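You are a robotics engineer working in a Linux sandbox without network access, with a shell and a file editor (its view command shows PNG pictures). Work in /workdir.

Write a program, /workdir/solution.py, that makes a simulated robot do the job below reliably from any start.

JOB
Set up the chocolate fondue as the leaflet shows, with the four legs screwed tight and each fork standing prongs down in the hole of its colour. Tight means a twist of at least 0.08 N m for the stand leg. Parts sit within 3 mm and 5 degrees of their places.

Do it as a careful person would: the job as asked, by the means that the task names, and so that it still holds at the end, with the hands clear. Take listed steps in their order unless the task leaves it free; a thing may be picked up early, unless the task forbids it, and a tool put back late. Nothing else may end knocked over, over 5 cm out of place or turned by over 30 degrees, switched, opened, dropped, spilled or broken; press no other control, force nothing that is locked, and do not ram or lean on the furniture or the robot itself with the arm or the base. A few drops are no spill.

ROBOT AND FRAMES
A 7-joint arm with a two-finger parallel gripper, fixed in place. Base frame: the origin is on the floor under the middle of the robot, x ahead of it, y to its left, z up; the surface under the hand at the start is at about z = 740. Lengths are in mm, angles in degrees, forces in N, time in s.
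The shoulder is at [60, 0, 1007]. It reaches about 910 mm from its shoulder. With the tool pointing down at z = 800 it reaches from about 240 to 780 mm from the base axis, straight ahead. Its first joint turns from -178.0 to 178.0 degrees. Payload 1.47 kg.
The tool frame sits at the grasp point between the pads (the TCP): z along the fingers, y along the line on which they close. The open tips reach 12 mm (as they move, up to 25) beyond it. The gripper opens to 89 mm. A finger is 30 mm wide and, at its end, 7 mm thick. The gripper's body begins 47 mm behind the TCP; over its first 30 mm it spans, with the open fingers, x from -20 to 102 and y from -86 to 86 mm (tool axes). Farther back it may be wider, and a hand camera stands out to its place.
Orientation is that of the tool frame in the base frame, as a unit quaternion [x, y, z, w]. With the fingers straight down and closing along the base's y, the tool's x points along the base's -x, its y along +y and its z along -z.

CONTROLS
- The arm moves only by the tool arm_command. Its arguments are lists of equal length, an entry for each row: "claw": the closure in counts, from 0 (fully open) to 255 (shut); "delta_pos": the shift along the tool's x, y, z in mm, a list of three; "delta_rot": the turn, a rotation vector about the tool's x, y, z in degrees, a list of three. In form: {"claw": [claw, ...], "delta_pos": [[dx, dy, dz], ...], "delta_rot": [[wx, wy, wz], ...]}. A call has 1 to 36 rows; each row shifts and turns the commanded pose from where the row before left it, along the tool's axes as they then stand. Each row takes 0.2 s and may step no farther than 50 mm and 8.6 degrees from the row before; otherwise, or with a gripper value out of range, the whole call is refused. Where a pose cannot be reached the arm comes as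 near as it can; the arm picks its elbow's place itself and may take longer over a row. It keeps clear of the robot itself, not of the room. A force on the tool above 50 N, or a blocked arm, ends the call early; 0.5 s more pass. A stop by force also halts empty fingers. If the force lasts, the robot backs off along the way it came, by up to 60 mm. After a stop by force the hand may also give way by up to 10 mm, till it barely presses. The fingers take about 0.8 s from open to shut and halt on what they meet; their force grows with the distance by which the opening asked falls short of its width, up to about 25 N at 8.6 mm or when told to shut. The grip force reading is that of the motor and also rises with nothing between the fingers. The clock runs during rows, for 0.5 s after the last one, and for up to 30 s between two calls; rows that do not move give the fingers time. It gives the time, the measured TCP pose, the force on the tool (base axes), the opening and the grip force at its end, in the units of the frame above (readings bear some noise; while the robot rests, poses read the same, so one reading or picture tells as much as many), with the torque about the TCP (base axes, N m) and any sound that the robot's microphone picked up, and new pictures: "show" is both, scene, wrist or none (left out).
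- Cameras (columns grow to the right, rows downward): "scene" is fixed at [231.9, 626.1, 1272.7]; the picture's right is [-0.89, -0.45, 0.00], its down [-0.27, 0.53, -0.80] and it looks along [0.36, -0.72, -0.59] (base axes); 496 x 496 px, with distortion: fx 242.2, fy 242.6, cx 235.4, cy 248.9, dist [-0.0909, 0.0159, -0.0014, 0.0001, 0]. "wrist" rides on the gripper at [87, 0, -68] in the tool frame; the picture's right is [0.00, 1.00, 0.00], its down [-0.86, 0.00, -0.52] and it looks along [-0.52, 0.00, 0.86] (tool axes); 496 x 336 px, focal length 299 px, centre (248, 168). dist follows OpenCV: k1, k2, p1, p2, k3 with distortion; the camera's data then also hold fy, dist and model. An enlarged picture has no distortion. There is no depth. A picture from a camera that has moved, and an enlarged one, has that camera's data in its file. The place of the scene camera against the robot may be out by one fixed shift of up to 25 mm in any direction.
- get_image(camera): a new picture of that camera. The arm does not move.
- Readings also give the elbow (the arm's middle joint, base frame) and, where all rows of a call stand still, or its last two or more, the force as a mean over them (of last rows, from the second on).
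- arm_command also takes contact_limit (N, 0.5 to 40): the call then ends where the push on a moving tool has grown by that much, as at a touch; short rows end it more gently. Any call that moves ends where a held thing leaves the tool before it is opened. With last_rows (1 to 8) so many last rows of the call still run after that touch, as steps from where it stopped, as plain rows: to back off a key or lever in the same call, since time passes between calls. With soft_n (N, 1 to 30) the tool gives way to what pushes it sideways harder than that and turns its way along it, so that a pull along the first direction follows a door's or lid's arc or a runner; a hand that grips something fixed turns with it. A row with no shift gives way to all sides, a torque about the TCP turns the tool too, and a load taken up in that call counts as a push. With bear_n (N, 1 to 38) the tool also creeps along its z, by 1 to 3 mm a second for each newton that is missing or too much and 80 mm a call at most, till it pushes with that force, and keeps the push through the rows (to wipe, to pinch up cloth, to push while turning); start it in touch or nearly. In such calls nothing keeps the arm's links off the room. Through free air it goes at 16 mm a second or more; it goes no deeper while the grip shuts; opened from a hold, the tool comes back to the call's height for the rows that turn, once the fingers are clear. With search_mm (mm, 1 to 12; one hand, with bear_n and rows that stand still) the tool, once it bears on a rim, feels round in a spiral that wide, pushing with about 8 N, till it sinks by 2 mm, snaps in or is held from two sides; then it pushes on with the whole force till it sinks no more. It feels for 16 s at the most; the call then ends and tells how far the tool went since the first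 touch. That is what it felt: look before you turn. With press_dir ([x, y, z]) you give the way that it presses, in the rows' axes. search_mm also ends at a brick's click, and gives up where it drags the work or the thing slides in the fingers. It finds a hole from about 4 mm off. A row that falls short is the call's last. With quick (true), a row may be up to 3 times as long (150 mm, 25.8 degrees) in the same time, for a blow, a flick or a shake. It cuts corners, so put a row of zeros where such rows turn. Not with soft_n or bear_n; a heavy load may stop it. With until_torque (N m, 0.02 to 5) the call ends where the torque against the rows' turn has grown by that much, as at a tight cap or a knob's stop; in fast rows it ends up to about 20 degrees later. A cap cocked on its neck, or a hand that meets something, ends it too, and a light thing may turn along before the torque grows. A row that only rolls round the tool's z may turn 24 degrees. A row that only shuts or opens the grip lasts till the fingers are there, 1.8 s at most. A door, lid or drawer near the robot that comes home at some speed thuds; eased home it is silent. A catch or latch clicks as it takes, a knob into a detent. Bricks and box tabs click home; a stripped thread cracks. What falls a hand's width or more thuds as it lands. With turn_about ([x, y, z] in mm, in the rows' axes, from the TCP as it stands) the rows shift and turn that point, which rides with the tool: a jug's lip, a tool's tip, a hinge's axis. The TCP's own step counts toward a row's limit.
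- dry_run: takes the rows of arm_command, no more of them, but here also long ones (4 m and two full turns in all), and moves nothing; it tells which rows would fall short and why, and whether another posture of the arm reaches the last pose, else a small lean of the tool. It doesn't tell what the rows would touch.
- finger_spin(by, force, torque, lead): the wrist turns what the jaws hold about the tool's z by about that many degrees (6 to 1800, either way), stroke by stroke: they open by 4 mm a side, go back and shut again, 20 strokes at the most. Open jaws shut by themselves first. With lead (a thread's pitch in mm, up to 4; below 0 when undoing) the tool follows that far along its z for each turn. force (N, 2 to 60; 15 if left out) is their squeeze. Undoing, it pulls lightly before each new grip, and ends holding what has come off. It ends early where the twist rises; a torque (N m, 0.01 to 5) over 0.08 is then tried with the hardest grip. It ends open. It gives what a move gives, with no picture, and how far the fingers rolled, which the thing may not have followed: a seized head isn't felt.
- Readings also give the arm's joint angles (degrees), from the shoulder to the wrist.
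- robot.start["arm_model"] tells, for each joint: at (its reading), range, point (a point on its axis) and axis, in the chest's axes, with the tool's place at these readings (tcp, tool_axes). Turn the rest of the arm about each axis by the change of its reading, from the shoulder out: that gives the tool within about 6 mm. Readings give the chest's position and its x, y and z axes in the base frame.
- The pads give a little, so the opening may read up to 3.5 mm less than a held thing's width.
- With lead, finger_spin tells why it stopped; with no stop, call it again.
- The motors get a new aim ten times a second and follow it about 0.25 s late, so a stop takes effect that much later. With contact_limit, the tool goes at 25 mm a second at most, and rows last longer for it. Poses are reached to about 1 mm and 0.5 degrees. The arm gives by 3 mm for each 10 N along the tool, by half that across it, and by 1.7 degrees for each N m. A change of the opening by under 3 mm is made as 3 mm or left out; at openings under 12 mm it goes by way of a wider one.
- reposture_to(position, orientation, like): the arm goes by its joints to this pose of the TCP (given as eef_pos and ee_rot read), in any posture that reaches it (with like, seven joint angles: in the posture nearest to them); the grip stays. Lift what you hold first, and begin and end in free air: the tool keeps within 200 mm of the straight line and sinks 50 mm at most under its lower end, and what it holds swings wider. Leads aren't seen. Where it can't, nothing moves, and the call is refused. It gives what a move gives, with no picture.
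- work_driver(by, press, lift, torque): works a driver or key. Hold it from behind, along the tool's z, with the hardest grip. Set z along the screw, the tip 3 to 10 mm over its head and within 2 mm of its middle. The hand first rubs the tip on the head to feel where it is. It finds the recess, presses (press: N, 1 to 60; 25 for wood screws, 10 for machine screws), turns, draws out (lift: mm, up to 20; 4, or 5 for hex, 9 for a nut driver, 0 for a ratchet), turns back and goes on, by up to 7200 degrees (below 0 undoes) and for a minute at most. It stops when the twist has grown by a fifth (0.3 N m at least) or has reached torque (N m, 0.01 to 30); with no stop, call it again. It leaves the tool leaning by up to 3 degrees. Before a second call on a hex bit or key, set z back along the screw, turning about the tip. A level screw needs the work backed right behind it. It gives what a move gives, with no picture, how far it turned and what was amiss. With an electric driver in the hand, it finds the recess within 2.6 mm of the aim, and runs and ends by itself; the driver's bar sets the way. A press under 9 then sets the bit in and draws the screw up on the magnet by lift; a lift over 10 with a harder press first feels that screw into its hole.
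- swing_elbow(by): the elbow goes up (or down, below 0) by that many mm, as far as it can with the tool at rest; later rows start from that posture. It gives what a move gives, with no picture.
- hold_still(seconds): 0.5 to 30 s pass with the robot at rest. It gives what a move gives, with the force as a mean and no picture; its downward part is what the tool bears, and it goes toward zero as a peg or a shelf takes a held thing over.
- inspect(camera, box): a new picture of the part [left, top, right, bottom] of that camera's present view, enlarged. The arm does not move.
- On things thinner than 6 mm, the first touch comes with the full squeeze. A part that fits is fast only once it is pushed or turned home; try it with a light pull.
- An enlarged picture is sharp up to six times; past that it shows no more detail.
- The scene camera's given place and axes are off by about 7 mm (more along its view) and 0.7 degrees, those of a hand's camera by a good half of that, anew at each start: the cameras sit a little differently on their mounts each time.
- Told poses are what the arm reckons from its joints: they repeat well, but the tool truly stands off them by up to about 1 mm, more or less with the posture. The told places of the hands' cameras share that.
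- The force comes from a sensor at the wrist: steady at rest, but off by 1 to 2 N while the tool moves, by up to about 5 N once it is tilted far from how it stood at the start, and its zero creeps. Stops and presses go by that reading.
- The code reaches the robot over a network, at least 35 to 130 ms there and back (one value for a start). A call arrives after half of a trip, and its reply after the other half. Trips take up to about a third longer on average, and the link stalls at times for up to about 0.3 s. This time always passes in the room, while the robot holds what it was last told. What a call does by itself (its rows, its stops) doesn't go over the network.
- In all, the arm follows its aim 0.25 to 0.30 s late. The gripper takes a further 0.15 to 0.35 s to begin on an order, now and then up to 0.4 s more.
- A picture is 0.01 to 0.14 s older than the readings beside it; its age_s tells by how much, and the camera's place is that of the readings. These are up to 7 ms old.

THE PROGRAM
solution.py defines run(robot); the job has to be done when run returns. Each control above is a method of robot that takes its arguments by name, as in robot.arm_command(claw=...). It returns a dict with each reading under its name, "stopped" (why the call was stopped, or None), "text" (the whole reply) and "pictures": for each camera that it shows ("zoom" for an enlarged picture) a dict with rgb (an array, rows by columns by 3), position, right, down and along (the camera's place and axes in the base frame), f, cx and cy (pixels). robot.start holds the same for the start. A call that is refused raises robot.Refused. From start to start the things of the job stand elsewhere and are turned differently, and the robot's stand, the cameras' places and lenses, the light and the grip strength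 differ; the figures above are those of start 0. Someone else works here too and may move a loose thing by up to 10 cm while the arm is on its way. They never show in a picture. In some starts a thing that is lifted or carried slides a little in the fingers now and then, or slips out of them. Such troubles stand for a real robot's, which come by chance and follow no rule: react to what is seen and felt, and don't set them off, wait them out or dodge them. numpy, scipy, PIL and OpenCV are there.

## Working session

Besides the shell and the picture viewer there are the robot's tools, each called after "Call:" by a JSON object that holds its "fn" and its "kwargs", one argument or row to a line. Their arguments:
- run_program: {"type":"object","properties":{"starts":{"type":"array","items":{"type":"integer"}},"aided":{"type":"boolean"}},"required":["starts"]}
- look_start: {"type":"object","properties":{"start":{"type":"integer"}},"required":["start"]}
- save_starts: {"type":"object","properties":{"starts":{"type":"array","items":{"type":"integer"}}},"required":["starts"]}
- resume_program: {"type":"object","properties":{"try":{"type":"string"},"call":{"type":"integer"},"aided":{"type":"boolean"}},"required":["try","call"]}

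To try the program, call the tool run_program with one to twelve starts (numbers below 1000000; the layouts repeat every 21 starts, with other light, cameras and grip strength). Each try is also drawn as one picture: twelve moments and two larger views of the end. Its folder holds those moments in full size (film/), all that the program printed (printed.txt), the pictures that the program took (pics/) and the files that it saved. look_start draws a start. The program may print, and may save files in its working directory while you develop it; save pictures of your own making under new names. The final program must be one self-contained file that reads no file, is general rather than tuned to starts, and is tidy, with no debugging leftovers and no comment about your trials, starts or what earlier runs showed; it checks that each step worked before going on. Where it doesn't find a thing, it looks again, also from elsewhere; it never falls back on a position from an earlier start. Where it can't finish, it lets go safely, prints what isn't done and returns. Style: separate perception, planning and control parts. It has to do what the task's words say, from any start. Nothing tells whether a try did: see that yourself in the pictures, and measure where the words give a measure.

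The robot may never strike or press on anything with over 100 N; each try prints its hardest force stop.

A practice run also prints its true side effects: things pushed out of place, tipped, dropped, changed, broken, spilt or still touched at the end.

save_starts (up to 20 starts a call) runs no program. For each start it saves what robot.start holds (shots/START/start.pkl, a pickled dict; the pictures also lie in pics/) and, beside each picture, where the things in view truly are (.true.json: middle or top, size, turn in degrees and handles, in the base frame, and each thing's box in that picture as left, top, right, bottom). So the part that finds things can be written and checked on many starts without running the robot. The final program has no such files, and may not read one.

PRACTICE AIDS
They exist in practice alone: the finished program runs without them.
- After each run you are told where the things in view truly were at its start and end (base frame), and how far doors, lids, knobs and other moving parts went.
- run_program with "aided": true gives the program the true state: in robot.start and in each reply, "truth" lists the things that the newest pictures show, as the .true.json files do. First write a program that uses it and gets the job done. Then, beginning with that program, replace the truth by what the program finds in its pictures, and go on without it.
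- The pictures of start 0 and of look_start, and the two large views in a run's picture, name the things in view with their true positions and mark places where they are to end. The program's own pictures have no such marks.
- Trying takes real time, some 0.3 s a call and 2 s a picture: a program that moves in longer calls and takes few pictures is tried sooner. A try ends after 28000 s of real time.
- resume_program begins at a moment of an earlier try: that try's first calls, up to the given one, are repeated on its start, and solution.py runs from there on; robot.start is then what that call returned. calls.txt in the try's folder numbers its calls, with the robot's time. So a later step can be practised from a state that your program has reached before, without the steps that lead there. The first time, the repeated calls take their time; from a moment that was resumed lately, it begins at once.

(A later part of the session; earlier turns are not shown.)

```bash
cd /workdir; cat src/35_plan.py src/37_grasp.py src/38_seats.py
```

```text
# ======================================================================================
# Planning: clearance and routes
# ======================================================================================

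DOWN = turn(X, 180)     # the tool pointing down, its camera toward +x
CLEARANCE = 12.0        # kept by a travelling hand and its load
NO_LOAD = np.zeros((0, 2, 3))
ROBOT_BASE = revolve([(80, 0), (80, 350), (0, 350)], shift(*SHOULDER[:2], TABLE), 25)


def hand_boxes(opening):
    """The fingers as they are, and the rest of the hand with some room round it."""
    return np.concatenate([finger_boxes(opening), BODY_BOXES + [[-3], [3]]])


def load_boxes(kind, hold):
    """A held part as a few boxes in the tool frame."""
    points = apply(inverse(hold), kind.surface)
    pieces = np.array_split(points[np.argsort(points[:, np.argmax(np.ptp(points, axis=0))])], 5)
    return np.array([[piece.min(0) - 1, piece.max(0) + 1] for piece in pieces])


def gap(points, tool, boxes, most=20.0):
    """How near boxes that ride with the tool come to these points; most if they are farther off."""
    local = apply(inverse(tool), points)
    least = most
    local = local[np.all((local > boxes[:, 0].min(0) - most) & (local < boxes[:, 1].max(0) + most), 1)]
    for low, high in boxes:
        outside = np.maximum(low - local, local - high)
        outside = outside[outside.max(1) < least] if len(outside) else outside
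        if len(outside):
            least = min(least, (np.linalg.norm(np.maximum(outside, 0), axis=1) + np.minimum(outside.max(1), 0)).min())
    return least


def lowest(tool, boxes):
    """The height of the boxes' lowest corner above the table."""
    return apply(tool, corners(boxes).reshape(-1, 3))[:, 2].min() - TABLE


def arm_is_clear(points, joints):
    """Whether the forearm and the wrist keep away from the table and from these points."""
    tool, origins, _ = chain(joints)
    spine = [origins[3], origins[4], apply(tool, -HAND[2] * Z), apply(tool, -190 * Z)]
    balls = np.vstack([np.linspace(a, b, count) for a, b, count in zip(spine, spine[1:], (6, 3, 3))]
                      + [apply(tool, [-260 * Z])])
    near = points[points[:, 2] > balls[:, 2].min() - 70]
    return balls[:, 2].min() > TABLE + 70 and not np.any(np.linalg.norm(near[:, None] - balls, axis=-1) < 68)


def backed(tool, length):
    return tool @ shift(z=-length)


def sweeps(start, goal):
    """Ways from start to goal on an arc round the robot, with the tool turning one way or the other."""
    quaternion = Rotation.from_matrix((goal @ inverse(start))[:3, :3]).as_quat()
    twist = wrap(2 * np.degrees(np.arctan2(quaternion[2], quaternion[3])))
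    swing = rotation_vector(turn(Z, -twist) @ goal @ inverse(start))
    a, b = start[:3, 3] - SHOULDER, goal[:3, 3] - SHOULDER
    arc = wrap(heading(b) - heading(a))
    for yaw in sorted((twist - 360, twist, twist + 360), key=lambda angle: abs(angle - arc))[:2]:
        length = np.linalg.norm(b - a) * (1 + abs(arc) / 800)
        count = int(max(length / 30, np.hypot(yaw, np.linalg.norm(swing)) / 7)) + 1
        share = np.linspace(0, 1, count + 1)[1:]
        radius = np.interp(share, [0, 1], [np.hypot(*a[:2]), np.hypot(*b[:2])])
        position = radius[:, None] * direction(heading(a) + share * arc) + np.outer(a[2] + share * (b[2] - a[2]), Z)
        rotation = turn(Z, share * yaw) @ turn(unit(swing), share * np.linalg.norm(swing)) @ start
        yield list(pose(rotation[:, :3, :3], position + SHOULDER))


def find_route(start, joints, goal, points, hand, load=NO_LOAD):
    """The lowest clear way (up, across, down) and the posture at its end; None if there is none."""
    boxes, solid = np.concatenate([hand, load]), np.vstack([points, ROBOT_BASE])

    def is_free(tool):
        return lowest(tool, boxes) > CLEARANCE and gap(solid, tool, boxes, CLEARANCE) >= CLEARANCE

    def way_up(tool, height):
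        """Straight up, or slanting toward the robot where that is blocked or out of reach."""
        rise = max(height - tool[2, 3], 0)
        off = shift(z=min(rise, 15)) @ tool
        for slope in (0, 0.3, 0.7, 1.2):
            high = shift(*max(rise - 15, 0) * (Z - slope * direction(bearing_of(tool[:3, 3])))) @ off
            way = steps(off, high, 20, 7)
            if (is_free(high) and np.any(postures(high)[:, 3] > STRAIGHT_ELBOW + 14)
                    and all(gap(points, t, boxes if slope else hand, 2) > 0.5 for t in [off] + way)):
                return ([off] + way if rise else []) + [high]
        return None

    for height in min(start[2, 3], goal[2, 3]) + np.array([0, 20, 40, 70, 100, 140, 190, 250, 320]):
        up, down = way_up(start, height), way_up(goal, height)
        for across in sweeps(up[-1], down[-1]) if up and down else []:
            if all(map(is_free, across)):
                route = up + across + down[::-1] + [goal]
                path = track(joints, route)
                if path and all(arm_is_clear(points[::7], q) for q in path[::-3]):
                    return route, path[-1]
    return None


def looking_at(point, range_, bearing, slant, roll=0.0):
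    """The tool's pose for a camera that looks at point, toward the bearing and this far off plumb."""
    camera = turn(Z, bearing) @ turn(Y, -slant) @ turn(Z, roll) @ frame(-Z, -Y)
    return pose(position=point) @ camera @ shift(z=-range_) @ inverse(CAMERA_IN_TOOL)


def bearing_of(point):
    return heading(point - SHOULDER)


def overhead(point, range_, yaw=None, least_slant=0):
    """An easy pose from which the camera looks down at this point, the picture's top toward yaw."""
    bearing = bearing_of(point)
    options = []
    for slant in (0, 8, -8, 16, -16, 24, -24, 32, -32, 42):
        tool = looking_at(point, range_, bearing, slant, 0 if yaw is None else wrap(yaw - bearing))
        joints = easiest_posture(tool)
        if joints is not None and abs(slant) >= least_slant:
            options.append((strain(joints) + 2 * abs(slant) + max(0, 25 - joints[5]), slant, tool))
    return min(options)[2] if options else None


# ======================================================================================
# Planning: grasps and transfers
# ======================================================================================

APPROACH = 70.0         # how far from a part the hand stops to look at it
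ANY_SPIN = np.arange(0, 360, 15.0)
LEANS = (0, 8, -8, 16, -16, 25, -25, 35, -35)


@dataclass(eq=False)
class Grasp:
    hold: np.ndarray        # the tool's pose in the part's frame
    width: float            # of the part between the pads
    opening: float          # with which the fingers come
    cost: float
    skew: np.ndarray = field(default_factory=pose)      # how the closing fingers turn the part

    def entry(self, at):
        return at @ self.skew @ self.hold


def grasps_from_above(width, room, tip_height, bite, radius=0.0, leans=LEANS, cost=0.0):
    """Grasps on an upright part, across its middle or, with a radius, on its wall.

    The pads cover `bite` of it, and their lowest corner stays at tip_height.
    """
    for yaw, lean, flip in itertools.product(ANY_SPIN, leans, (0, 180) if radius else (0,)):
        sine, cosine = abs(np.sin(np.radians(lean))), np.cos(np.radians(lean))
        centre = turn(Z, yaw) @ shift(0, radius, tip_height + bite) @ turn(Z, flip) @ turn(Y, lean) @ DOWN
        beyond = (bite - 15 * sine) / cosine
        if beyond > 3:
            yield Grasp(backed(centre, tip_depth(width) - beyond), width, width + room, cost + 1.5 * abs(lean))


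def grasps_on_rod(part, width, heights, leans, rolls, skews=(0,), cost=0.0):
    """Grasps at these heights of a rod that lies, where it is this wide.

    The tool leans along the rod, is rolled about it, and may come skew to it.
    """
    axis = np.outer(span(40, 0.5), Z)
    wider = part.kind.surface[np.abs(part.kind.surface[:, 1]) > width / 2 + 0.5]

    def on_pads(tips, points):
        local = apply(inverse(tips), points)
        return points[(np.abs(local[:, 0]) < 15) & (local[:, 2] < 0)]

    for height, lean, roll, skew, flip in itertools.product(heights, leans, rolls, skews, (0, 180)):
        below = min(apply(part.at, height * Z)[2] - TABLE - 1.6, 11)
        opening = width + 12 + 0.6 * abs(skew)
        turned = turn(Z, roll) @ turn(Y, 90 + lean) @ turn(Z, flip)
        corner = 15 * abs(turned[0, 0]) + (opening / 2 + 7) * abs(turned[0, 1])
        tips = turned @ shift(z=(below - corner) / turned[0, 2])
        cover = tips[0, 3] / np.cos(np.radians(roll)) + 15 * abs(np.sin(np.radians(lean)))
        if cover > 2.5:
            tips = shift(z=height - on_pads(tips, axis)[:, 2].mean()) @ tips
            if not len(on_pads(tips, wider)):
                more = abs(roll) + 3 * abs(skew) + 10 * max(6 - cover, 0) + 0.5 * abs(height - heights[0])
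                yield Grasp(backed(tips, tip_depth(width)), width, opening, cost + more,
                            shift(z=height) @ turn(X, skew) @ shift(z=-height))


def grasps_for(part):
    kind = part.kind
    if kind is FORK:
        return [*grasps_on_rod(part, 12, [125], span(48, 6), span(30, 7.5))]
    if kind is LEG and not upright(part.at):
        return [*grasps_on_rod(part, 16, [55, 63, 34], span(50, 10), span(12, 6)),
                *grasps_on_rod(part, 16, [50, 62, 38], span(50, 10), span(8, 8), (-35, -20, 20, 35)),
                *grasps_on_rod(part, 22.4, [5], span(56, 8), span(8, 8), cost=60)]
    if kind is LEG:
        return [*grasps_from_above(16, 14, 47, 22, leans=(0, 15, -15, 30, -30, 45, -45))]
    if kind is HOLDER:
        return [*grasps_from_above(47, 14, 8, 7.6)]
    if kind is TEA_LIGHT:
        return [*grasps_from_above(38.4, 14, 11.5, 6.5)]
    if kind is RING:
        return [*grasps_from_above(27, 14, 3, 10.5, 54.5)]
    if kind is POT:
        return [*grasps_from_above(8, 16, 34, 28, 49.5)]
    if kind is LID:
        return [*grasps_from_above(26, 16, 25, 16)]
    return [*grasps_from_above(55.4, 14, 15, 17), *grasps_from_above(8, 14, 15, 17, 23.7, cost=15)]


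def spun(at, spins=ANY_SPIN):
    """The poses that a part has when it is turned about its own axis."""
    return list(at @ turn(Z, np.asarray(spins, float)))


def free_spots(scene, part, count=3):
    """Roomy places on the table within easy reach, for putting a part down."""
    points = scene.obstacles(without=part)[::5, :2]
    radius, bearing = grid(np.arange(340, 640, 20.0), bearing_of(scene.board[:3, 3]) + span(66, 3))
    spots = radius[:, None] * direction(bearing) + SHOULDER * [1, 1, 0]
    room = cKDTree(points).query(spots[:, :2])[0]
    cost = 0.25 * np.abs(radius - 480) + 0.05 * np.linalg.norm(spots[:, :2] - part.middle[:2], axis=1) - np.minimum(room, 100)
    chosen = []
    for spot in spots[np.argsort(cost)]:
        on_mat = apply(inverse(scene.board), spot)[1] > MAT_END + 60
        if on_mat and scene.is_open(spot, 45) and all(np.linalg.norm(spot - other) > 70 for other in chosen):
            chosen.append(spot)
            if len(chosen) == count:
                break
    return chosen


def resting_places(scene, part, rest, headings=(0,)):
    """Poses in which the part rests on the table in this way, turned by these angles from the robot's bearing."""
    points = cKDTree(scene.obstacles(without=part))
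    centred = shift(*-apply(rest, part.kind.middle)[:2]) @ rest
    places = [shift(*spot) @ turn(Z, bearing_of(spot) + angle) @ centred
              for spot in free_spots(scene, part, 5) for angle in headings]
    rooms = [points.query(apply(at, part.kind.surface[::7]), distance_upper_bound=40)[0].min() for at in places]
    ends = [apply(at, np.outer(part.kind.box[:, 2], Z)) for at in places]
    return [at for at, room, both in zip(places, rooms, ends) if room > 15 and all(scene.is_open(e, 25) for e in both)]


@dataclass
class Transfer:
    grasp: Grasp
    posture: np.ndarray     # of the arm as it comes to the part
    target: np.ndarray      # the part's pose at the end


class Planner:
    """Chooses how to take one part and how to put it down."""

    def __init__(self, scene, part):
        self.part, self.points = part, scene.obstacles(without=part)
        self.tree, self.stances = cKDTree(self.points), {}

    def stance(self, tool, opening, rise):
        """The cost and posture of a tool that comes down by rise and leaves along its axis."""
        key = (*np.round(tool[:3].ravel(), 2), opening, rise)
        if key not in self.stances:
            self.stances[key] = self.rate(tool, opening, rise)
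        return self.stances[key]

    def rate(self, tool, opening, rise):
        boxes = hand_boxes(opening)
        found = postures(tool) if lowest(tool, boxes) > 0.8 else []
        if not len(found):
            return np.inf, None
        near = self.points[self.tree.query_ball_point(backed(tool, 90)[:3, 3], 220)]
        ways = ([backed(tool, length) for length in np.linspace(0, APPROACH, 4)]
                + [shift(z=height) @ tool for height in np.arange(rise, 0, -25)])
        room = 10.0
        for way in ways:
            room = gap(near, way, boxes, room)
            if room < 1.2 or lowest(way, boxes) < 0.8:
                return np.inf, None
        for joints in found[np.argsort(strain(found))][:60:6]:
            if arm_is_clear(self.points[::7], joints):
                return strain(joints) + 0.6 * (10 - room) ** 2 + 2 * max(25 - lowest(tool, BODY_BOXES), 0), joints
        return np.inf, None

    def picks(self, grasps):
        """(cost, grasp, posture) for the grasps that can be made, the best first."""
        own, found, best = self.part.points, [], np.inf
        for grasp in sorted(grasps, key=lambda g: g.cost):
            if grasp.cost > best + 60:
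                break
            tool = grasp.entry(self.part.at)
            cost, joints = self.stance(tool, grasp.opening, 0)
            if joints is not None and gap(own, tool, hand_boxes(grasp.opening), 3) > 2:
                found.append((cost + grasp.cost, grasp, joints))
                best = min(best, found[-1][0])
        return sorted(found, key=lambda pick: pick[0])

    def placings(self, grasp, start, targets, rise):
        """(cost, target) for the targets at which a part that is held so can be put down."""
        for target in targets:
            tool = target @ grasp.hold
            arc = turn(Z, bearing_of(tool[:3, 3]) - bearing_of(start[:3, 3]))
            cost = self.stance(tool, grasp.width + RELEASE, rise)[0]
            if cost < np.inf:
                yield cost + 0.15 * np.linalg.norm(rotation_vector(inverse(arc @ start) @ tool)), target

    def carry(self, grasp, start, joints, target, rise):
        """The route that brings the held part to `rise` above the target, if it can go on down from there."""
        tool = target @ grasp.hold
        route = find_route(start, joints, shift(z=rise) @ tool, self.points, hand_boxes(grasp.width),
                           load_boxes(self.part.kind, grasp.hold))
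        path = route and track(route[1], steps(shift(z=rise + 0.1) @ tool, tool, 20, 7)
                               + steps(tool, backed(tool, APPROACH), 20, 7))
        return route[0] if path and all(arm_is_clear(self.points[::7], q) for q in path) else None

    def transfer(self, grasps, targets, rise, limit=np.inf):
        """The best way to move the part to one of the targets; None if there is none within the limit of cost."""
        options, best = [], limit
        for cost, grasp, joints in self.picks(grasps):
            if cost > best or len(options) > 600:
                break
            for more, target in self.placings(grasp, grasp.entry(self.part.at), targets, rise):
                options.append((cost + more, Transfer(grasp, joints, target)))
                best = min(best, cost + more + 20)
        for cost, plan in sorted(options, key=lambda option: option[0])[:30]:
            start = plan.grasp.entry(self.part.at)
            reached = track(plan.posture, steps(start, backed(start, APPROACH), 20, 7))
            if cost < limit and reached and self.carry(plan.grasp, start, plan.posture, plan.target, rise):
                plan.cost, plan.posture = cost, reached[-1]
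                return plan
        return None


# ======================================================================================
# Planning: where the parts go
# ======================================================================================


@dataclass
class Seat:
    """The place of one part, in the board's frame."""

    name: str
    kind: Kind
    at: np.ndarray
    depth: float            # how far above the seat the part may first touch something
    drop: float = 0.0       # how far above the seat it is let go
    spins: tuple = tuple(ANY_SPIN)
    on: Kind = None         # a part on which it is to be centred
    hole: int = None

    @property
    def rise(self):
        """How far above the place of letting go the part is brought."""
        return self.depth - self.drop + 14

    def place(self, scene):
        at = scene.board @ self.at
        bases = [part for part in scene.parts if part.kind is self.on and part.placed]
        return shift(*(bases[0].at - at)[:2, 3]) @ at if bases else at

    def targets(self, scene):
        return spun(shift(z=self.drop) @ self.place(scene), self.spins)


def side(y):
    return "left" if y > 0 else "right"


def corner(x, y):
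    return ("back " if x > 0 else "front ") + side(y)


RING_HEIGHT = BOARD_TOP + LEG_SHOULDER
POT_HEIGHT = RING_HEIGHT - 1
SEATS = (
    [Seat(f"{corner(x, y)} leg", LEG, shift(x, y, BOARD_TOP), STUD_TOP - BOARD_TOP, 6.0) for x, y in STUDS]
    + [Seat("tea light holder", HOLDER, shift(z=16), 6.0),
       Seat("tea light", TEA_LIGHT, shift(z=18.5), 13.5, 3.2, on=HOLDER),
       Seat("ring", RING, shift(z=RING_HEIGHT), 9.5, spins=(0, 90, 180, 270)),
       Seat("pot", POT, shift(z=POT_HEIGHT), 15.0, spins=(180,)),
       Seat("lid", LID, shift(z=POT_HEIGHT + 54.5), 7.0, on=POT)]
    + [Seat(f"{corner(x, y)} dish", DISH, shift(x, y, 15), 7.0) for x, y in DISH_SEATS]
    + [Seat(f"{('inner', 'middle', 'outer')[i % 3]} {side(HOLES[i][1])} fork", FORK, shift(*HOLES[i], 24.5), 59.5, hole=i)
       for i in (0, 3, 4, 5, 1, 2)])
TABLE_RISE = 15.0


def easy_places(scene, part):
    """Poses on the table from which the part is easy to take."""
    if part.kind in (LEG, FORK) and not (part.kind is LEG and upright(part.at)):
        rest = part.kind.rests[part.kind is FORK].pose
        return [at for place in resting_places(scene, part, rest, (180, 130, 230))[:6] for at in spun(place, (0, 15, -15))]
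    return [at for place in resting_places(scene, part, STANDING)[:3] for at in spun(place, ANY_SPIN[::2])]


def plan_move(scene, part, seat):
    """The next transfer that brings the part nearer to its seat, and whether it ends there.

    A leg that lies is first stood up, to be taken along its axis. A part that can be taken only
    awkwardly, or not so that it goes into its seat, is first put down within easy reach.
    """
    planner, grasps = Planner(scene, part), grasps_for(part)
    ends = part.kind is not LEG or upright(part.at)
    if ends:
        direct = [grasp for grasp in grasps if part.kind is not LEG or grasp.cost == 0]
        onward = (direct, seat.targets(scene), seat.rise)
    else:
        places = resting_places(scene, part, STANDING)[:3]
        onward = (grasps, [at for place in places for at in spun(place, ANY_SPIN[::2])], TABLE_RISE)
    plan = planner.transfer(*onward, limit=130 + 100 * part.moves)
    if plan:
        return plan, ends
    plan = planner.transfer(grasps, easy_places(scene, part), TABLE_RISE)
    if plan:
        return plan, False
    plan = planner.transfer(*onward)
    if plan:
        return plan, ends
    raise Trouble(f"the {part.kind.name} can't be reached")
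```

```bash
cd /workdir; cat src/40_arm.py src/45_eyes.py src/50_hands.py
```

```text
# ======================================================================================
# Control: the arm and the gripper
# ======================================================================================


class Arm:
    """The robot, moved by poses of its tool."""

    def __init__(self, robot):
        self.robot, self.claw = robot, 0
        self.note(robot.start)

    def note(self, reply):
        self.tool = pose(Rotation.from_quat(reply["ee_rot"]).as_matrix(), reply["eef_pos"])
        self.joints, self.force = np.array(reply["joint angles"]), np.array(reply["wrist_force"])
        self.opening, self.stopped, self.steady = reply["gripper_width"], reply.get("stopped"), False
        return reply

    def rows(self, poses, **options):
        """Sends the tool through these poses, one to a row; False if it was stopped on the way."""
        for first in range(0, len(poses), 36):
            part = poses[first:first + 36]
            part = steps(self.tool, part[0], 45, 8) + part[1:] if len(part) < 30 else part
            moves = [inverse(a) @ b for a, b in zip([self.tool] + part, part)]
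            self.note(self.robot.arm_command(
                claw=[self.claw] * len(part), delta_pos=[m[:3, 3].tolist() for m in moves],
                delta_rot=[rotation_vector(m).tolist() for m in moves], **options))
            if self.stopped:
                return False
        return True

    def follow(self, poses):
        if not self.rows(poses):
            raise Trouble(f"the arm was stopped: {self.stopped}")

    def line(self, goal):
        self.follow(steps(self.tool, goal, 12, 6))

    def align(self, goal):
        """Goes to a pose nearby, and takes out what the arm falls short by."""
        for _ in range(4):
            miss = inverse(self.tool) @ goal
            if np.linalg.norm(miss[:3, 3]) < 0.45 and np.linalg.norm(rotation_vector(miss)) < 0.3:
                return
            self.follow(steps(self.tool, goal, 12, 6) + [goal])
        if np.linalg.norm(self.tool[:3, 3] - goal[:3, 3]) > 3:
            raise Trouble("the arm does not reach its aim")

    def feel(self, goal, pace, force):
        """Goes toward a pose by `pace` mm a row till it meets this force; whether it did."""
        return not self.rows(steps(self.tool, goal, pace, 2), contact_limit=force)

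    def grip(self, opening):
        """Drives the fingers to this opening; 0 grips as hard as they can."""
        claw = int(round(255 * (1 - min(opening / FULL_OPENING, 1))))
        if claw != self.claw:
            self.claw = claw
            self.rows([self.tool])

    def rest(self):
        if not self.steady:
            self.note(self.robot.hold_still(seconds=0.5))
            self.steady = True

    def reposture(self, target, like):
        try:
            self.note(self.robot.reposture_to(position=target[:3, 3].tolist(), like=like.tolist(),
                                              orientation=Rotation.from_matrix(target[:3, :3]).as_quat().tolist()))
        except self.robot.Refused:
            return False
        return not self.stopped


class Pilot:
    """Takes the hand, and what it holds, from place to place without touching anything."""

    ALOFT = 1100.0      # a height at which the arm may change its posture freely
    HOME = shift(430, 0, ALOFT) @ DOWN

    def __init__(self, arm):
        self.arm = arm

    def go(self, goal, points, posture=None, load=NO_LOAD):
        """Goes to the goal, to end in about this posture or else in an easy one."""
        arm, hand = self.arm, hand_boxes(self.arm.opening)
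        wanted = easiest_posture(goal) if posture is None else posture
        if wanted is None:
            raise Trouble("a pose is out of reach")
        route = find_route(arm.tool, arm.joints, goal, points, hand, load)
        if route is None or (strain(route[1]) > strain(wanted) + 25 if posture is None
                             else np.abs(route[1] - wanted).max() > 20):
            if self.change_posture(goal, wanted, points, hand, load):
                route = find_route(arm.tool, arm.joints, goal, points, hand, load)
        if route is None:
            raise Trouble("there is no clear way")
        arm.follow(route[0])

    def route_aloft(self, tool, joints, points, hand, load):
        for radius, height in ((450, 0), (530, 0), (380, 0), (450, 100), (600, 0)):
            high = pose(tool[:3, :3], SHOULDER * [1, 1, 0] + radius * direction(bearing_of(tool[:3, 3]))
                        + (self.ALOFT + height) * Z)
            route = find_route(tool, joints, high, points, hand, load)
            if route:
                return route
        return None

    def change_posture(self, goal, posture, points, hand, load):
        """Goes aloft and takes the posture from which the goal is reached in this one; False if it can't tell which."""
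        arm, back = self.arm, self.route_aloft(goal, posture, points, hand, load)
        if back is None:
            return False
        if arm.tool[2, 3] < self.ALOFT - 80:
            up = self.route_aloft(arm.tool, arm.joints, points, hand, load)
            arm.follow(up[0] if up else steps(arm.tool, shift(z=self.ALOFT - arm.tool[2, 3]) @ arm.tool, 15, 6))
        if not arm.reposture(back[0][-1], back[1]):
            arm.reposture(self.HOME, easiest_posture(self.HOME))
            arm.reposture(back[0][-1], back[1])
        return True


# ======================================================================================
# Control: looking
# ======================================================================================


class Eyes:
    """Points the hand camera at things, and keeps the scene up to date with what it sees."""

    HIGH = 400.0        # the range of views from which the hand clears everything on the table

    def __init__(self, robot, arm, pilot):
        self.robot, self.arm, self.pilot = robot, arm, pilot
        self.mount, self.scene = None, None
        self.lens = self.take(robot.start["pictures"]["wrist"])

    def take(self, picture):
        return View(picture, self.mount, self.arm.tool, self.arm.opening)

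    def view(self):
        self.arm.rest()
        return self.take(self.robot.get_image(camera="wrist")["pictures"]["wrist"])

    def zoom(self, points, margin=12.0):
        """An enlarged view of these points and this many mm round them."""
        self.arm.rest()
        points = apply(self.lens.tool @ inverse(self.arm.tool), points)
        size, uv = np.array(self.lens.rgb.shape[1::-1]), self.lens.project(points)
        margin = margin * self.lens.f / max(np.median(self.lens.depth(points)), 50)
        low, high = np.clip([uv.min(0) - margin, uv.max(0) + margin], 0, size)
        half = size / 2 * max(((high - low) / size).max(), 1 / 6)
        centre = np.clip((low + high) / 2, half, size - half)
        box = np.r_[centre - half, centre + half].round().astype(int).tolist()
        return self.take(self.robot.inspect(camera="wrist", box=box)["pictures"]["zoom"])

    def go(self, tool):
        if tool is None:
            raise Trouble("a view is out of reach")
        self.pilot.go(tool, self.scene.obstacles() if self.scene else np.zeros((0, 3)))

    def view_from_above(self, point, yaw=None):
        self.go(overhead(point, self.HIGH, yaw))
        return self.view()

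    def seek_board(self):
        for radius, bearing in itertools.product((570, 430), (0, 30, -30, 60, -60, 90, -90)):
            board = find_board(self.view_from_above(radius * direction(bearing) + [SHOULDER[0], 0, TABLE]))
            if board is not None:
                return board
        raise Trouble("the board was not found")

    def sweep(self, board, shift_by=(0, 0)):
        """Views that cover the table round the board."""
        spots = [(40, y) for y in (-370, -125, 125, 370)] + [(-190, y) for y in (370, 125, -125, -370)]
        return [self.view_from_above(apply(board, [x + shift_by[0], y + shift_by[1], 0])) for x, y in spots]

    def start(self):
        """Finds the board, calibrates the camera on it and surveys the table."""
        self.arm.grip(FULL_OPENING)
        board, wide, enlarged = self.seek_board(), [], []
        for yaw in (0, 80, -80):
            wide.append(self.view_from_above(board[:3, 3], heading(board[:3, 0]) + yaw))
            for holes in (HOLES[:3], HOLES[3:]) if yaw else ():
                enlarged.append(self.zoom(apply(board, np.c_[holes, [BLOCK_TOP] * 3]), 22))
        views = self.sweep(board)
        self.mount, board = calibrate(wide + views[1:3], board)
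        for view in wide + enlarged + views:
            view.mount(self.mount)
        self.scene = Scene(board)
        for fixture in FIXTURES:
            self.scene.add_boxes(find_fixture(views, fixture, board), fixture.boxes)
        for yaw in (90, 0, -90):
            self.go(board @ shift(z=160) @ turn(Z, yaw) @ DOWN)
            enlarged.append(self.zoom(apply(board, np.c_[STUDS, [STUD_TOP] * 4]), 10))
        self.mount, self.scene.board = sharpen_calibration(enlarged, self.mount, board)
        for view in wide + enlarged + views + [self.lens]:
            view.mount(self.mount)
        self.scene.hole_colours = hole_colours(enlarged[:4], self.scene.board)
        self.take_stock(views)

    def take_stock(self, views):
        """Adds the parts that these views show and that are not known yet."""
        scene = self.scene
        for kind in KINDS:
            if scene.lacks(kind):
                for sureness, part in find_parts(views, kind, scene, scene.parts, 0.15)[:scene.lacks(kind) + 3]:
                    if scene.lacks(kind) and (sureness > kind.sure or self.confirm(part)):
                        scene.add(part)

    def confirm(self, part):
        """Whether a closer look shows the part; its pose is corrected by it."""
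        self.go(overhead(part.middle, self.HIGH - 40))
        return self.locate(part, 6)

    def locate(self, part, limit):
        """Measures a part that rests within limit of where it is thought to be; False if it is not there."""
        kind = part.kind
        views = [self.zoom(apply(part.at, kind.surface[::9]), limit + 8)]
        at = pinpoint(views, kind, part.at, limit)
        if kind is LEG and not upright(at):
            other = pinpoint(views, kind, around(at, [0], [0], [180], 37 * Z)[0], 6)
            at = max(at, other, key=lambda t: likeness(views, kind, t))
        part.likeness = likeness(views, kind, at)
        if part.likeness < 0.27:
            return False
        part.at = at
        return True


# ======================================================================================
# Control: taking parts and putting them down
# ======================================================================================


class Hands:
    """Takes a part, carries it and puts it down."""

    def __init__(self, arm, pilot, eyes):
        self.arm, self.pilot, self.eyes = arm, pilot, eyes
        self.part, self.grasp = None, None

    @property
    def scene(self):
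        return self.eyes.scene

    def take(self, part, choose):
        """Takes the part as the transfer that choose(part) gives has it; returns that transfer."""
        arm = self.arm
        for _ in range(3):
            plan, planned = choose(part), part.at
            arm.grip(plan.grasp.opening)
            self.pilot.go(backed(plan.grasp.entry(part.at), APPROACH), self.scene.obstacles(), plan.posture)
            if not self.eyes.locate(part, 6):
                raise Missing(part)
            if np.linalg.norm(apply(part.at, part.kind.box) - apply(planned, part.kind.box), axis=1).max() < 4:
                break
        tool = plan.grasp.entry(part.at)
        arm.align(backed(tool, 40))
        if arm.feel(tool, 3, 5):
            raise Trouble(f"the fingers met something on their way to the {part.kind.name}")
        arm.align(tool)
        arm.grip(0)
        self.part, self.grasp = part, plan.grasp
        self.check_grip()
        return plan

    def check_grip(self):
        if not -4.5 < self.arm.opening - self.grasp.width < 3:
            raise Trouble(f"the {self.part.kind.name} is not in the grip")

    def bring(self, targets, rise):
        """Carries the held part to `rise` above the best of the targets, and returns that one."""
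        arm, grasp, planner = self.arm, self.grasp, Planner(self.scene, self.part)
        options = sorted(planner.placings(grasp, arm.tool, targets, rise), key=lambda option: option[0])
        if not options:
            raise Trouble(f"the {self.part.kind.name} can't be put down as it is held")
        for _, target in options[:8]:
            route = planner.carry(grasp, arm.tool, arm.joints, target, rise)
            if route:
                arm.follow(route)
                break
        else:
            target = options[0][1]
            posture = planner.stance(target @ grasp.hold, grasp.width + RELEASE, rise)[1]
            self.pilot.go(shift(z=rise) @ target @ grasp.hold, planner.points, posture, load_boxes(self.part.kind, grasp.hold))
        self.check_grip()
        return target

    def lower(self, target, free, force=4.0):
        """Lowers the held part from `free` above the target till it bears; returns how high it then is."""
        arm, tool = self.arm, target @ self.grasp.hold
        arm.align(shift(z=free) @ tool)
        arm.feel(shift(z=-3) @ tool, 1.0, force)
        self.check_grip()
        return arm.tool[2, 3] - tool[2, 3]

    def let_go(self, length=APPROACH):
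        arm = self.arm
        self.part.at = arm.tool @ inverse(self.grasp.hold)
        arm.grip(self.grasp.width + RELEASE)
        self.part = self.grasp = None
        arm.line(backed(arm.tool, length))
```

```bash
cd /workdir; cat dev.py e3.py ksim.py par.sh build.py lg.sh ed.py; cat off.py sv.py t11.py
```

```text
import pickle, time, os, traceback
np.set_printoptions(precision=1, suppress=True, linewidth=200)
LOG = open('log.txt', 'a')
class Spy:
    def __init__(s, robot):
        s.r = robot; s.start = robot.start; s.Refused = robot.Refused; s.n = 0; s.last = robot.start; s.truth = {}
    def __getattr__(s, name):
        def call(**k):
            s.n += 1
            try: rep = getattr(s.r, name)(**k)
            except s.Refused as e:
                log('REFUSED', name, str(e)[:200]); raise
            if 'eef_pos' in rep: s.last = rep
            if 'truth' in rep: s.truth = rep['truth']
            if name not in ('arm_command', 'get_image', 'inspect', 'hold_still', 'reposture_to') or rep.get('stopped') or 'bear_n' in k or 'sound' in rep['text']:
                log('   >', name, {a: b for a, b in k.items() if a not in ('claw', 'delta_pos', 'delta_rot')}, '|', brief(rep))
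            return rep
        return call
def brief(rep):
    skip = ('clock', 'eef_pos', 'ee_rot', 'joint angles', 'elbow', 'chest', 'grasp_force')
    return ' ; '.join(l for l in rep['text'].split('\n') if l and not l.startswith(skip))[:420]
SPY = None
def log(*a):
    print('%4d %6.1f' % (SPY.n, SPY.last['clock']), *a, file=LOG, flush=True)
def six(t): return np.r_[t[:3, 3], rotation_vector(t)]
NV = [0]
def keep(view, tag, items=()):
    NV[0] += 1; f = 'v%03d_%s' % (NV[0], tag); fl, view.fields = view.fields, {}
    st = dict(view.__dict__); st['rgb'] = view.rgb.astype(np.uint8); del st['tone']; st['clear'] = view.clear > .5
    pickle.dump(dict(view=st, items=[(n, t) for n, t in items], truth=SPY.truth), open(f + '.pkl', 'wb')); view.fields = fl
    return f
LASTV = [None]
_take = Eyes.take
def take(self, p): LASTV[0] = _take(self, p); return LASTV[0]
Eyes.take = take
def true_near(p):
    c = [t for t in SPY.truth if np.linalg.norm(np.array(t['centre'][:2]) - p[:2]) < 25] if SPY.truth else []
    return [(t['name'][-6:], *(np.array(t['centre']) - p).round(1).tolist(), t.get('yaw'), t.get('tilt')) for t in c]
_locate = Eyes.locate
def locate(self, part, limit):
    b = part.at; ok = _locate(self, part, limit)
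    log('locate', part.kind.name, ok, '%.2f' % part.likeness, part.middle, 'moved', (part.at - b)[:3, 3], '%.1f' % wrap(heading(part.at[:3, 2 - 2 * upright(b)]) - heading(b[:3, 2 - 2 * upright(b)])), keep(LASTV[0], 'loc', [(part.kind.name, part.at)]))
    return ok
Eyes.locate = locate
_rep = Arm.reposture
def rep_(self, t, like):
    ok = _rep(self, t, like); log('reposture', ok, t[:3, 3], (self.joints - like).round()); return ok
Arm.reposture = rep_
KN = {k.name: k for k in KINDS}
def save_state(eyes, name):
    arm = eyes.arm; arm.rows([arm.tool], show='wrist'); S = eyes.scene
    pickle.dump(dict(mount=eyes.mount, claw=arm.claw, scene={**S.__dict__, 'parts': [{**p.__dict__, 'kind': p.kind.name} for p in S.parts]}), open(name + '.state', 'wb'))
    log('STATE', name, 'call', SPY.n + BASE[0])
BASE = [0]
def load_state(eyes, f, call):
    d = pickle.load(open('/workdir/runs/' + f + '.state', 'rb')); S = Scene.__new__(Scene); S.__dict__.update(d['scene']); parts = []
    for q in S.parts:
        p = Part.__new__(Part); p.__dict__.update(q); p.kind = KN[q['kind']]; parts.append(p)
    S.parts = parts; eyes.scene = S; eyes.mount = d['mount']; eyes.lens.mount(d['mount']); eyes.arm.claw = d['claw']; BASE[0] = call
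def desc(pl):
    g = pl.grasp; z = g.hold[:3, 2]; t = pl.target @ g.hold
    return 'c%d w%d h%d ln%d sk%d cam%+d tilt%d' % (pl.cost, g.width, apply(g.hold, 25 * Z)[2], round(-np.degrees(np.arcsin(z[2]))), rotation_vector(g.skew)[0], np.sign(g.hold[2, 0]), angle_between(t[:3, 2], -Z))
def wrap_method(cls, name, after):
    f = getattr(cls, name)
    def g(self, *a, **k):
        r = f(self, *a, **k); after(self, r, *a, **k); return r
    setattr(cls, name, g)
wrap_method(Hands, 'take', lambda s, r, part, ch: log('took', part.kind.name, desc(r), 'width %.1f' % s.arm.opening, s.arm.force, s.arm.joints.round()))
wrap_method(Hands, 'lower', lambda s, r, *a, **k: log('lowered %.1f' % r, s.arm.force, 'width %.1f' % s.arm.opening))
def snap(h, tag):
    at = h.arm.tool @ inverse(h.grasp.hold); k = h.part.kind
    h.eyes.zoom(apply(at, k.surface[::9]), 15); at = h.arm.tool @ inverse(h.grasp.hold); v = LASTV[0]
    f = fit([v], k.outline, at, [2, 1, 2, 1, 2, 1], axes=h.arm.tool)
    log('snap', tag, keep(v, tag, [(k.name, at), ('board', h.scene.board)]), 'free fit', six(inverse(h.arm.tool) @ f @ h.grasp.hold), '%.2f %.2f' % (score([v], k.outline, at, .5), score([v], k.outline, f, .5)))
def setup(robot):
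    global SPY
    SPY = Spy(robot); arm = Arm(SPY); pilot = Pilot(arm); eyes = Eyes(SPY, arm, pilot)
    return arm, pilot, eyes, Hands(arm, pilot, eyes)
def move(h, part, T, rise, free, G=None, deep=3, go=True):
    S = h.scene; arm = h.arm
    t0 = time.process_time()
    pl = h.take(part, lambda p: Planner(S, p).transfer(G or grasps_for(p), T, rise)); log('cpu %.1f' % (time.process_time() - t0))
    t = h.bring([pl.target], rise); snap(h, 'over'); keep(h.eyes.view(), 'wide', [(part.kind.name, arm.tool @ inverse(h.grasp.hold)), ('board', S.board)])
    if not go: return t
    tool = t @ h.grasp.hold; arm.align(shift(z=free) @ tool); arm.feel(shift(z=-deep) @ tool, 1.0 if free < 30 else 2.0, 4.0); log('contact %.1f' % (arm.tool[2, 3] - tool[2, 3]), arm.opening, arm.joints.round())
    snap(h, 'on'); h.let_go(); h.eyes.zoom(apply(part.at, part.kind.surface[::9]), 15); keep(LASTV[0], 'after', [(part.kind.name, part.at), ('board', S.board)])
    log('after', part.middle, true_near(part.middle)); part.placed = True
def run(robot):
    arm, pilot, eyes, h = setup(robot); n = int(os.getcwd().split('start')[-1])
    eyes.start(); S = eyes.scene; B = S.board
    log('board', six(S.board), 'mount', six(eyes.mount), [ (k.name, S.lacks(k)) for k in KINDS if S.lacks(k)])
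    save_state(eyes, 'a')
    try:
      if n == 10:
        leg = [p for p in S.loose(LEG) if upright(p.at)][0]
        stud = S.board @ shift(*STUDS[0], STUD_TOP)
        pl = h.take(leg, lambda p: Planner(S, p).transfer([g for g in grasps_for(p) if g.cost == 0], spun(stud), 15))
        t = h.bring([pl.target], 15); snap(h, 'over')
        for off in ((0, 0), (2, 0), (0, -3.5), (1, 1)):
            arm.line(shift(z=5) @ arm.tool); h.lower(shift(*off) @ t, 3); p0 = arm.tool[:3, 3]
            arm.rows([arm.tool] * 3, bear_n=6, search_mm=4); log('search', off, arm.tool[:3, 3] - p0, (arm.tool - t @ h.grasp.hold)[:3, 3], arm.force)
        save_state(eyes, 'c'); z = arm.tool[2, 3]
        for i in range(3):
            arm.note(SPY.finger_spin(by=1800, lead=1.0, torque=0.15)); log(arm.tool[2, 3] - z, arm.opening, arm.joints)
            eyes.zoom(apply(stud, LEG.surface[::9]), 15); keep(LASTV[0], 'spun', [('leg', stud @ shift(z=-8))])
            if 'rolled: 1800' not in SPY.last['text'] and i: break
      if n == 1:
        move(h, S.loose(HOLDER)[0], spun(B @ shift(z=16)), 25, 9)
        move(h, S.loose(TEA_LIGHT)[0], spun(B @ shift(z=18)), 30, 17)
        move(h, S.loose(DISH)[0], spun(B @ shift(*DISH_SEATS[0], 15)), 25, 10)
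        d = S.loose(DISH)[0]; move(h, d, spun(B @ shift(*DISH_SEATS[2], 15)), 25, 10, [g for g in grasps_for(d) if g.width < 20])
      if n == 2:
        for i in (0, 3, 1):
            f = min(S.loose(FORK), key=lambda p: p.middle[1])
            move(h, f, spun(B @ shift(*HOLES[i], 30)), 70, 58, deep=10)
      if n == 4:
        r = S.loose(RING)[0]; yaw = [t for t in robot.start['truth'] if t['name'] == 'pot ring'][0]['yaw']; r.at = shift(*r.at[:3, 3]) @ turn(Z, yaw)
        for slant, db in ((55, 0), (65, 0), (72, 40)):
            try: eyes.go(looking_at(r.middle, 260, bearing_of(r.middle) + db, slant, 180)); eyes.zoom(apply(r.at, RING.surface[::9]), 5); keep(LASTV[0], 'ring', [('ring', r.at)])
            except Trouble as e: log(e)
        move(h, r, spun(B @ shift(z=22), (0, 90, 180, 270)), 25, 12)
        p = S.loose(POT)[0]; move(h, p, [B @ shift(z=30) @ turn(Z, 180)], 30, 12, deep=12)
        move(h, S.loose(LID)[0], spun(p.at @ shift(z=57)), 25, 10, deep=6)
    except Exception: log(traceback.format_exc()[-600:])
# kinematic dry run of the whole job on surveyed layouts
from t11 import *
import sol, traceback
class FakeArm(Arm):
    def __init__(s):
        s.tool=Pilot.HOME; s.joints=easiest_posture(s.tool); s.opening=FULL_OPENING; s.n=0; s.rep=0; s.stopped=None
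    def rows(s,poses,**o):
        p=track(s.joints,steps(s.tool,poses[0],20,7)+poses[1:])
        if p is None: raise Trouble('untrackable')
        s.tool=poses[-1]; s.joints=p[-1]; s.n+=len(poses); return True
    def grip(s,o): s.opening=o
    def reposture(s,t,like): s.tool=t; s.joints=like; s.rep+=1; return True
class FakeEyes:
    def locate(s,p,l): return True
def dry(i,kinds=None,verbose=False):
    S=scene_of(i); arm=FakeArm(); pilot=Pilot(arm); eyes=FakeEyes(); eyes.scene=S; line=''; t0=time.process_time()
    order=[0,4,2,3,5,1]; forks=sorted(S.loose(FORK),key=lambda p:apply(inverse(S.board),p.middle)[1])
    for seat in SEATS:
        c=S.loose(seat.kind)
        if seat.kind is FORK: c=[f for f,h in zip(forks,order) if h==seat.hole]
        if not c:
            S.parts.append(Part(seat.kind,seat.targets(S)[0],placed=True)); line+=' ?'; continue
        part=min(c,key=lambda p:np.linalg.norm(p.middle-SHOULDER)); line+=' '+(seat.kind.name[-3:] if seat.kind is not FORK else 'F%d'%seat.hole)
        try:
            while kinds is None or seat.kind in kinds:
                plan,ends=plan_move(S,part,seat); g=plan.grasp; line+=':%d'%plan.cost+'w'*(seat.kind is DISH and g.width<20)
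                if verbose: print(seat.name,desc(plan,part),plan.posture.round())
                arm.grip(g.opening); pilot.go(backed(g.entry(part.at),APPROACH),S.obstacles(),plan.posture); arm.line(g.entry(part.at)); arm.grip(g.width)
                h=Hands(arm,pilot,eyes); h.part,h.grasp=part,g; r=arm.rep
                t=h.bring([plan.target],seat.rise if ends else TABLE_RISE); line+='R'*(arm.rep>r); arm.line(t@g.hold)
                if verbose: print('   ',arm.joints.round(),apply(inverse(S.board),arm.tool[:3,3]),S.board[:3,:3].T@arm.tool[:3,2])
                arm.grip(g.width+RELEASE); arm.line(backed(arm.tool,APPROACH)); part.at=t
                if ends: break
                part.moves+=not (part.kind is LEG and upright(t))
                if not upright(t): part.at=shift(*t[:2,3])@turn(Z,heading(t[:3,2]))@part.kind.rests[part.kind is FORK].pose
                if part.moves>3: raise Trouble('loop')
        except Trouble as e:
            line+='[%s]'%str(e)[-18:].upper(); arm.__init__()
            if verbose: traceback.print_exc()
        part.at=seat.targets(S)[0]@shift(z=-seat.drop); part.placed=True
    print(i,line,'rep',arm.rep,'rows',arm.n,'cpu %d'%(time.process_time()-t0),flush=True)
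if __name__=='__main__':
    ks=[KN[k] for k in os.environ['K'].split(',')] if 'K' in os.environ else None
    for i in map(int,sys.argv[1:]): dry(i,ks,'V' in os.environ)
#!/bin/bash
export OMP_NUM_THREADS=1 OPENBLAS_NUM_THREADS=1
python3 ksim.py 0 2 4 6 8 10 12 14 16 18 > /tmp/a.txt 2>&1 & python3 ksim.py 1 3 5 7 9 11 13 15 17 19 > /tmp/b.txt 2>&1; wait; cat /tmp/a.txt /tmp/b.txt | sort -n
import glob,sys
s=''.join(open(f).read() for f in sorted(glob.glob('/workdir/src/*.py'))).rstrip('\n')+'\n'
open('/workdir/sol.py','w').write(s)
if len(sys.argv)>1:
    for a in sys.argv[1:]:
        if a!='final': s+='\n\n'+open(f'/workdir/{a}.py').read()
    open('/workdir/solution.py','w').write(s)
#!/bin/bash
for d in "$@"; do echo "== $d"; sed -n '/board \[/,$p' runs/$d/log.txt | grep -v 'reposture True\|stopped in row.*by as much' | cut -c1-${W:-260}; done
def sub(f,a,b):
    f=f if '/' in f else 'src/'+f
    s=open(f).read(); assert s.count(a)==1,(f,s.count(a),a); open(f,'w').write(s.replace(a,b))
def between(f,a,z,b):
    f=f if '/' in f else 'src/'+f
    s=open(f).read(); i=s.index(a); j=s.index(z,i+1) if z else len(s); open(f,'w').write(s[:i]+b+s[j:])
import pickle,glob,time,os
from sol import *
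np.set_printoptions(precision=2,suppress=True,linewidth=170)
DS=[f'runs/008_start{i}' for i in range(10)]+[f'runs/009_start{i}' for i in range(10,20)]
def loadv(f,mount=None):
    p=pickle.load(open(f,'rb')); return View(p,mount,pose(p['tool'][1],p['tool'][0]),p['width'])
def truth(d): return pickle.load(open(d+'/truth.pkl','rb'))
def draw(view,items,gamma=0.7,sc=1):
    im=(255*(view.rgb/255)**gamma).astype(np.uint8)[:,:,::-1].copy()
    im[view.clear<.5]=(im[view.clear<.5]*[1,0.8,0.8]+[25,0,0]).clip(0,255)
    if sc!=1: im=cv2.resize(im,None,fx=sc,fy=sc,interpolation=cv2.INTER_CUBIC)
    for o,t in items:
        uv,n,s,seen=o.in_picture(t,view)
        for p in uv[seen]: cv2.circle(im,tuple(int(round(((x+.5)*sc-.5)*8)) for x in p),7,(0,255,0),-1,shift=3)
    return im
def tile(ims,cols,f='v/a.png'):
    h=max(i.shape[0] for i in ims);w=max(i.shape[1] for i in ims)
    M=np.zeros((-(-len(ims)//cols)*h,cols*w,3),np.uint8)
    for k,i in enumerate(ims): M[k//cols*h:k//cols*h+i.shape[0],k%cols*w:k%cols*w+i.shape[1]]=i
    cv2.imwrite(f,M)
def rims(V,c,rr,zz,n=6,thr=0.35):
    out=[]
    H=np.zeros((len(rr),len(zz)))
    for i,r in enumerate(rr):
        o=Outline().rim(0,r,48); P=c@shift(z=zz); tot=0;cnt=0
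        for v in V:
            uv,nr,sc,seen=o.in_picture(P,v)
            g=np.sqrt(np.mean((sample(v.tone,uv+nr)-sample(v.tone,uv-nr))**2,-1)); tot=tot+(np.sqrt(g)*seen).sum(-1); cnt=cnt+seen.sum(-1)
        H[i]=tot/np.maximum(cnt,1)
    pk=np.argwhere((H>=cv2.dilate(H,np.ones((7,7)))))
    pk=sorted(map(tuple,pk),key=lambda p:-H[p])[:n]
    return [(round(float(rr[i]),2),round(float(zz[j]),2),round(float(H[i,j]),2)) for i,j in pk]
KN={k.name:k for k in KINDS}
def kv(f):
    p=pickle.load(open(f,'rb')); v=View.__new__(View); v.__dict__.update(p['view']); v.rgb=v.rgb.astype(np.float32); v.tone=np.log(v.rgb+10); v.clear=v.clear.astype(np.float32); v.items=p['items']; v.truth=p['truth']; return v
def outline_of(n): return BOARD_MARKS if n=='board' else KN[n].outline
from off import *
import sys
cols,sc=int(sys.argv[1]),float(sys.argv[2]); ims=[]
for f in sys.argv[3:]:
    v=kv(f); im=draw(v,[] if os.environ.get('RAW') else [(outline_of(n),t) for n,t in v.items],sc=sc); cv2.putText(im,os.path.basename(f)[1:-4],(2,12),0,.45,(0,255,255)); ims.append(im)
tile(ims,cols)
from off import *
import sys
cal=pickle.load(open('cal.pkl','rb')); F={**pickle.load(open('found0.pkl','rb')),**pickle.load(open('found10.pkl','rb'))}
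def scene_of(i):
    d=DS[i]; m,B=cal[d]; B=B.copy(); B[2,3]=TABLE; V=[loadv(f,m) for f in sorted(glob.glob(d+'/s?.pkl'))]; S=Scene(B)
    for f in FIXTURES: S.add_boxes(find_fixture(V,f,B),f.boxes)
    for k in KINDS:
        S.parts+=[Part(k,at) for s,at in F[d][k.name] if s>(.2 if k is LEG else .4) and (k is not LEG or S.is_open(apply(at,40*Z),22))][:k.count]
    for p in S.loose(FORK): S.parts.remove(p); S.add(p)
    return S
def desc(pl,part):
    if pl is None: return '-'
    g=pl.grasp; z=g.hold[:3,2]; t=(pl.target@g.hold)
    return 'c%d h%d ln%d rl%d sk%d cam%+d tilt%d'%(pl.cost,g.skew[1,3]*0+apply(g.hold,25*Z)[2],round(-np.degrees(np.arcsin(z[2]))),round(np.degrees(np.arctan2(z[1],z[0]))),rotation_vector(g.skew)[0],np.sign(g.hold[2,0]),angle_between(t[:3,2],-Z))
if __name__=='__main__':
  for i in range(int(sys.argv[1]),int(sys.argv[2])):
    S=scene_of(i); line=''
    for p in S.loose(LEG):
        t0=time.time(); P=Planner(S,p); G=grasps_for(p)
        pl=P.transfer(G,[t for at in resting_places(S,p,STANDING)[:3] for t in spun(at,ANY_SPIN[::2])],15,100); tag='S'
        if pl is None: tag='L'; pl=P.transfer(G,[t for at in resting_places(S,p,LEG.rests[0].pose,(180,120,240))[:4] for t in spun(at,(0,))],15)
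        line+=' |%d,%d %s %s %.0fs'%(np.linalg.norm((p.middle-SHOULDER)[:2]),wrap(heading(p.at[:3,2])-bearing_of(p.middle)),tag,desc(pl,p),time.time()-t0)
    print(i,line,flush=True)
```

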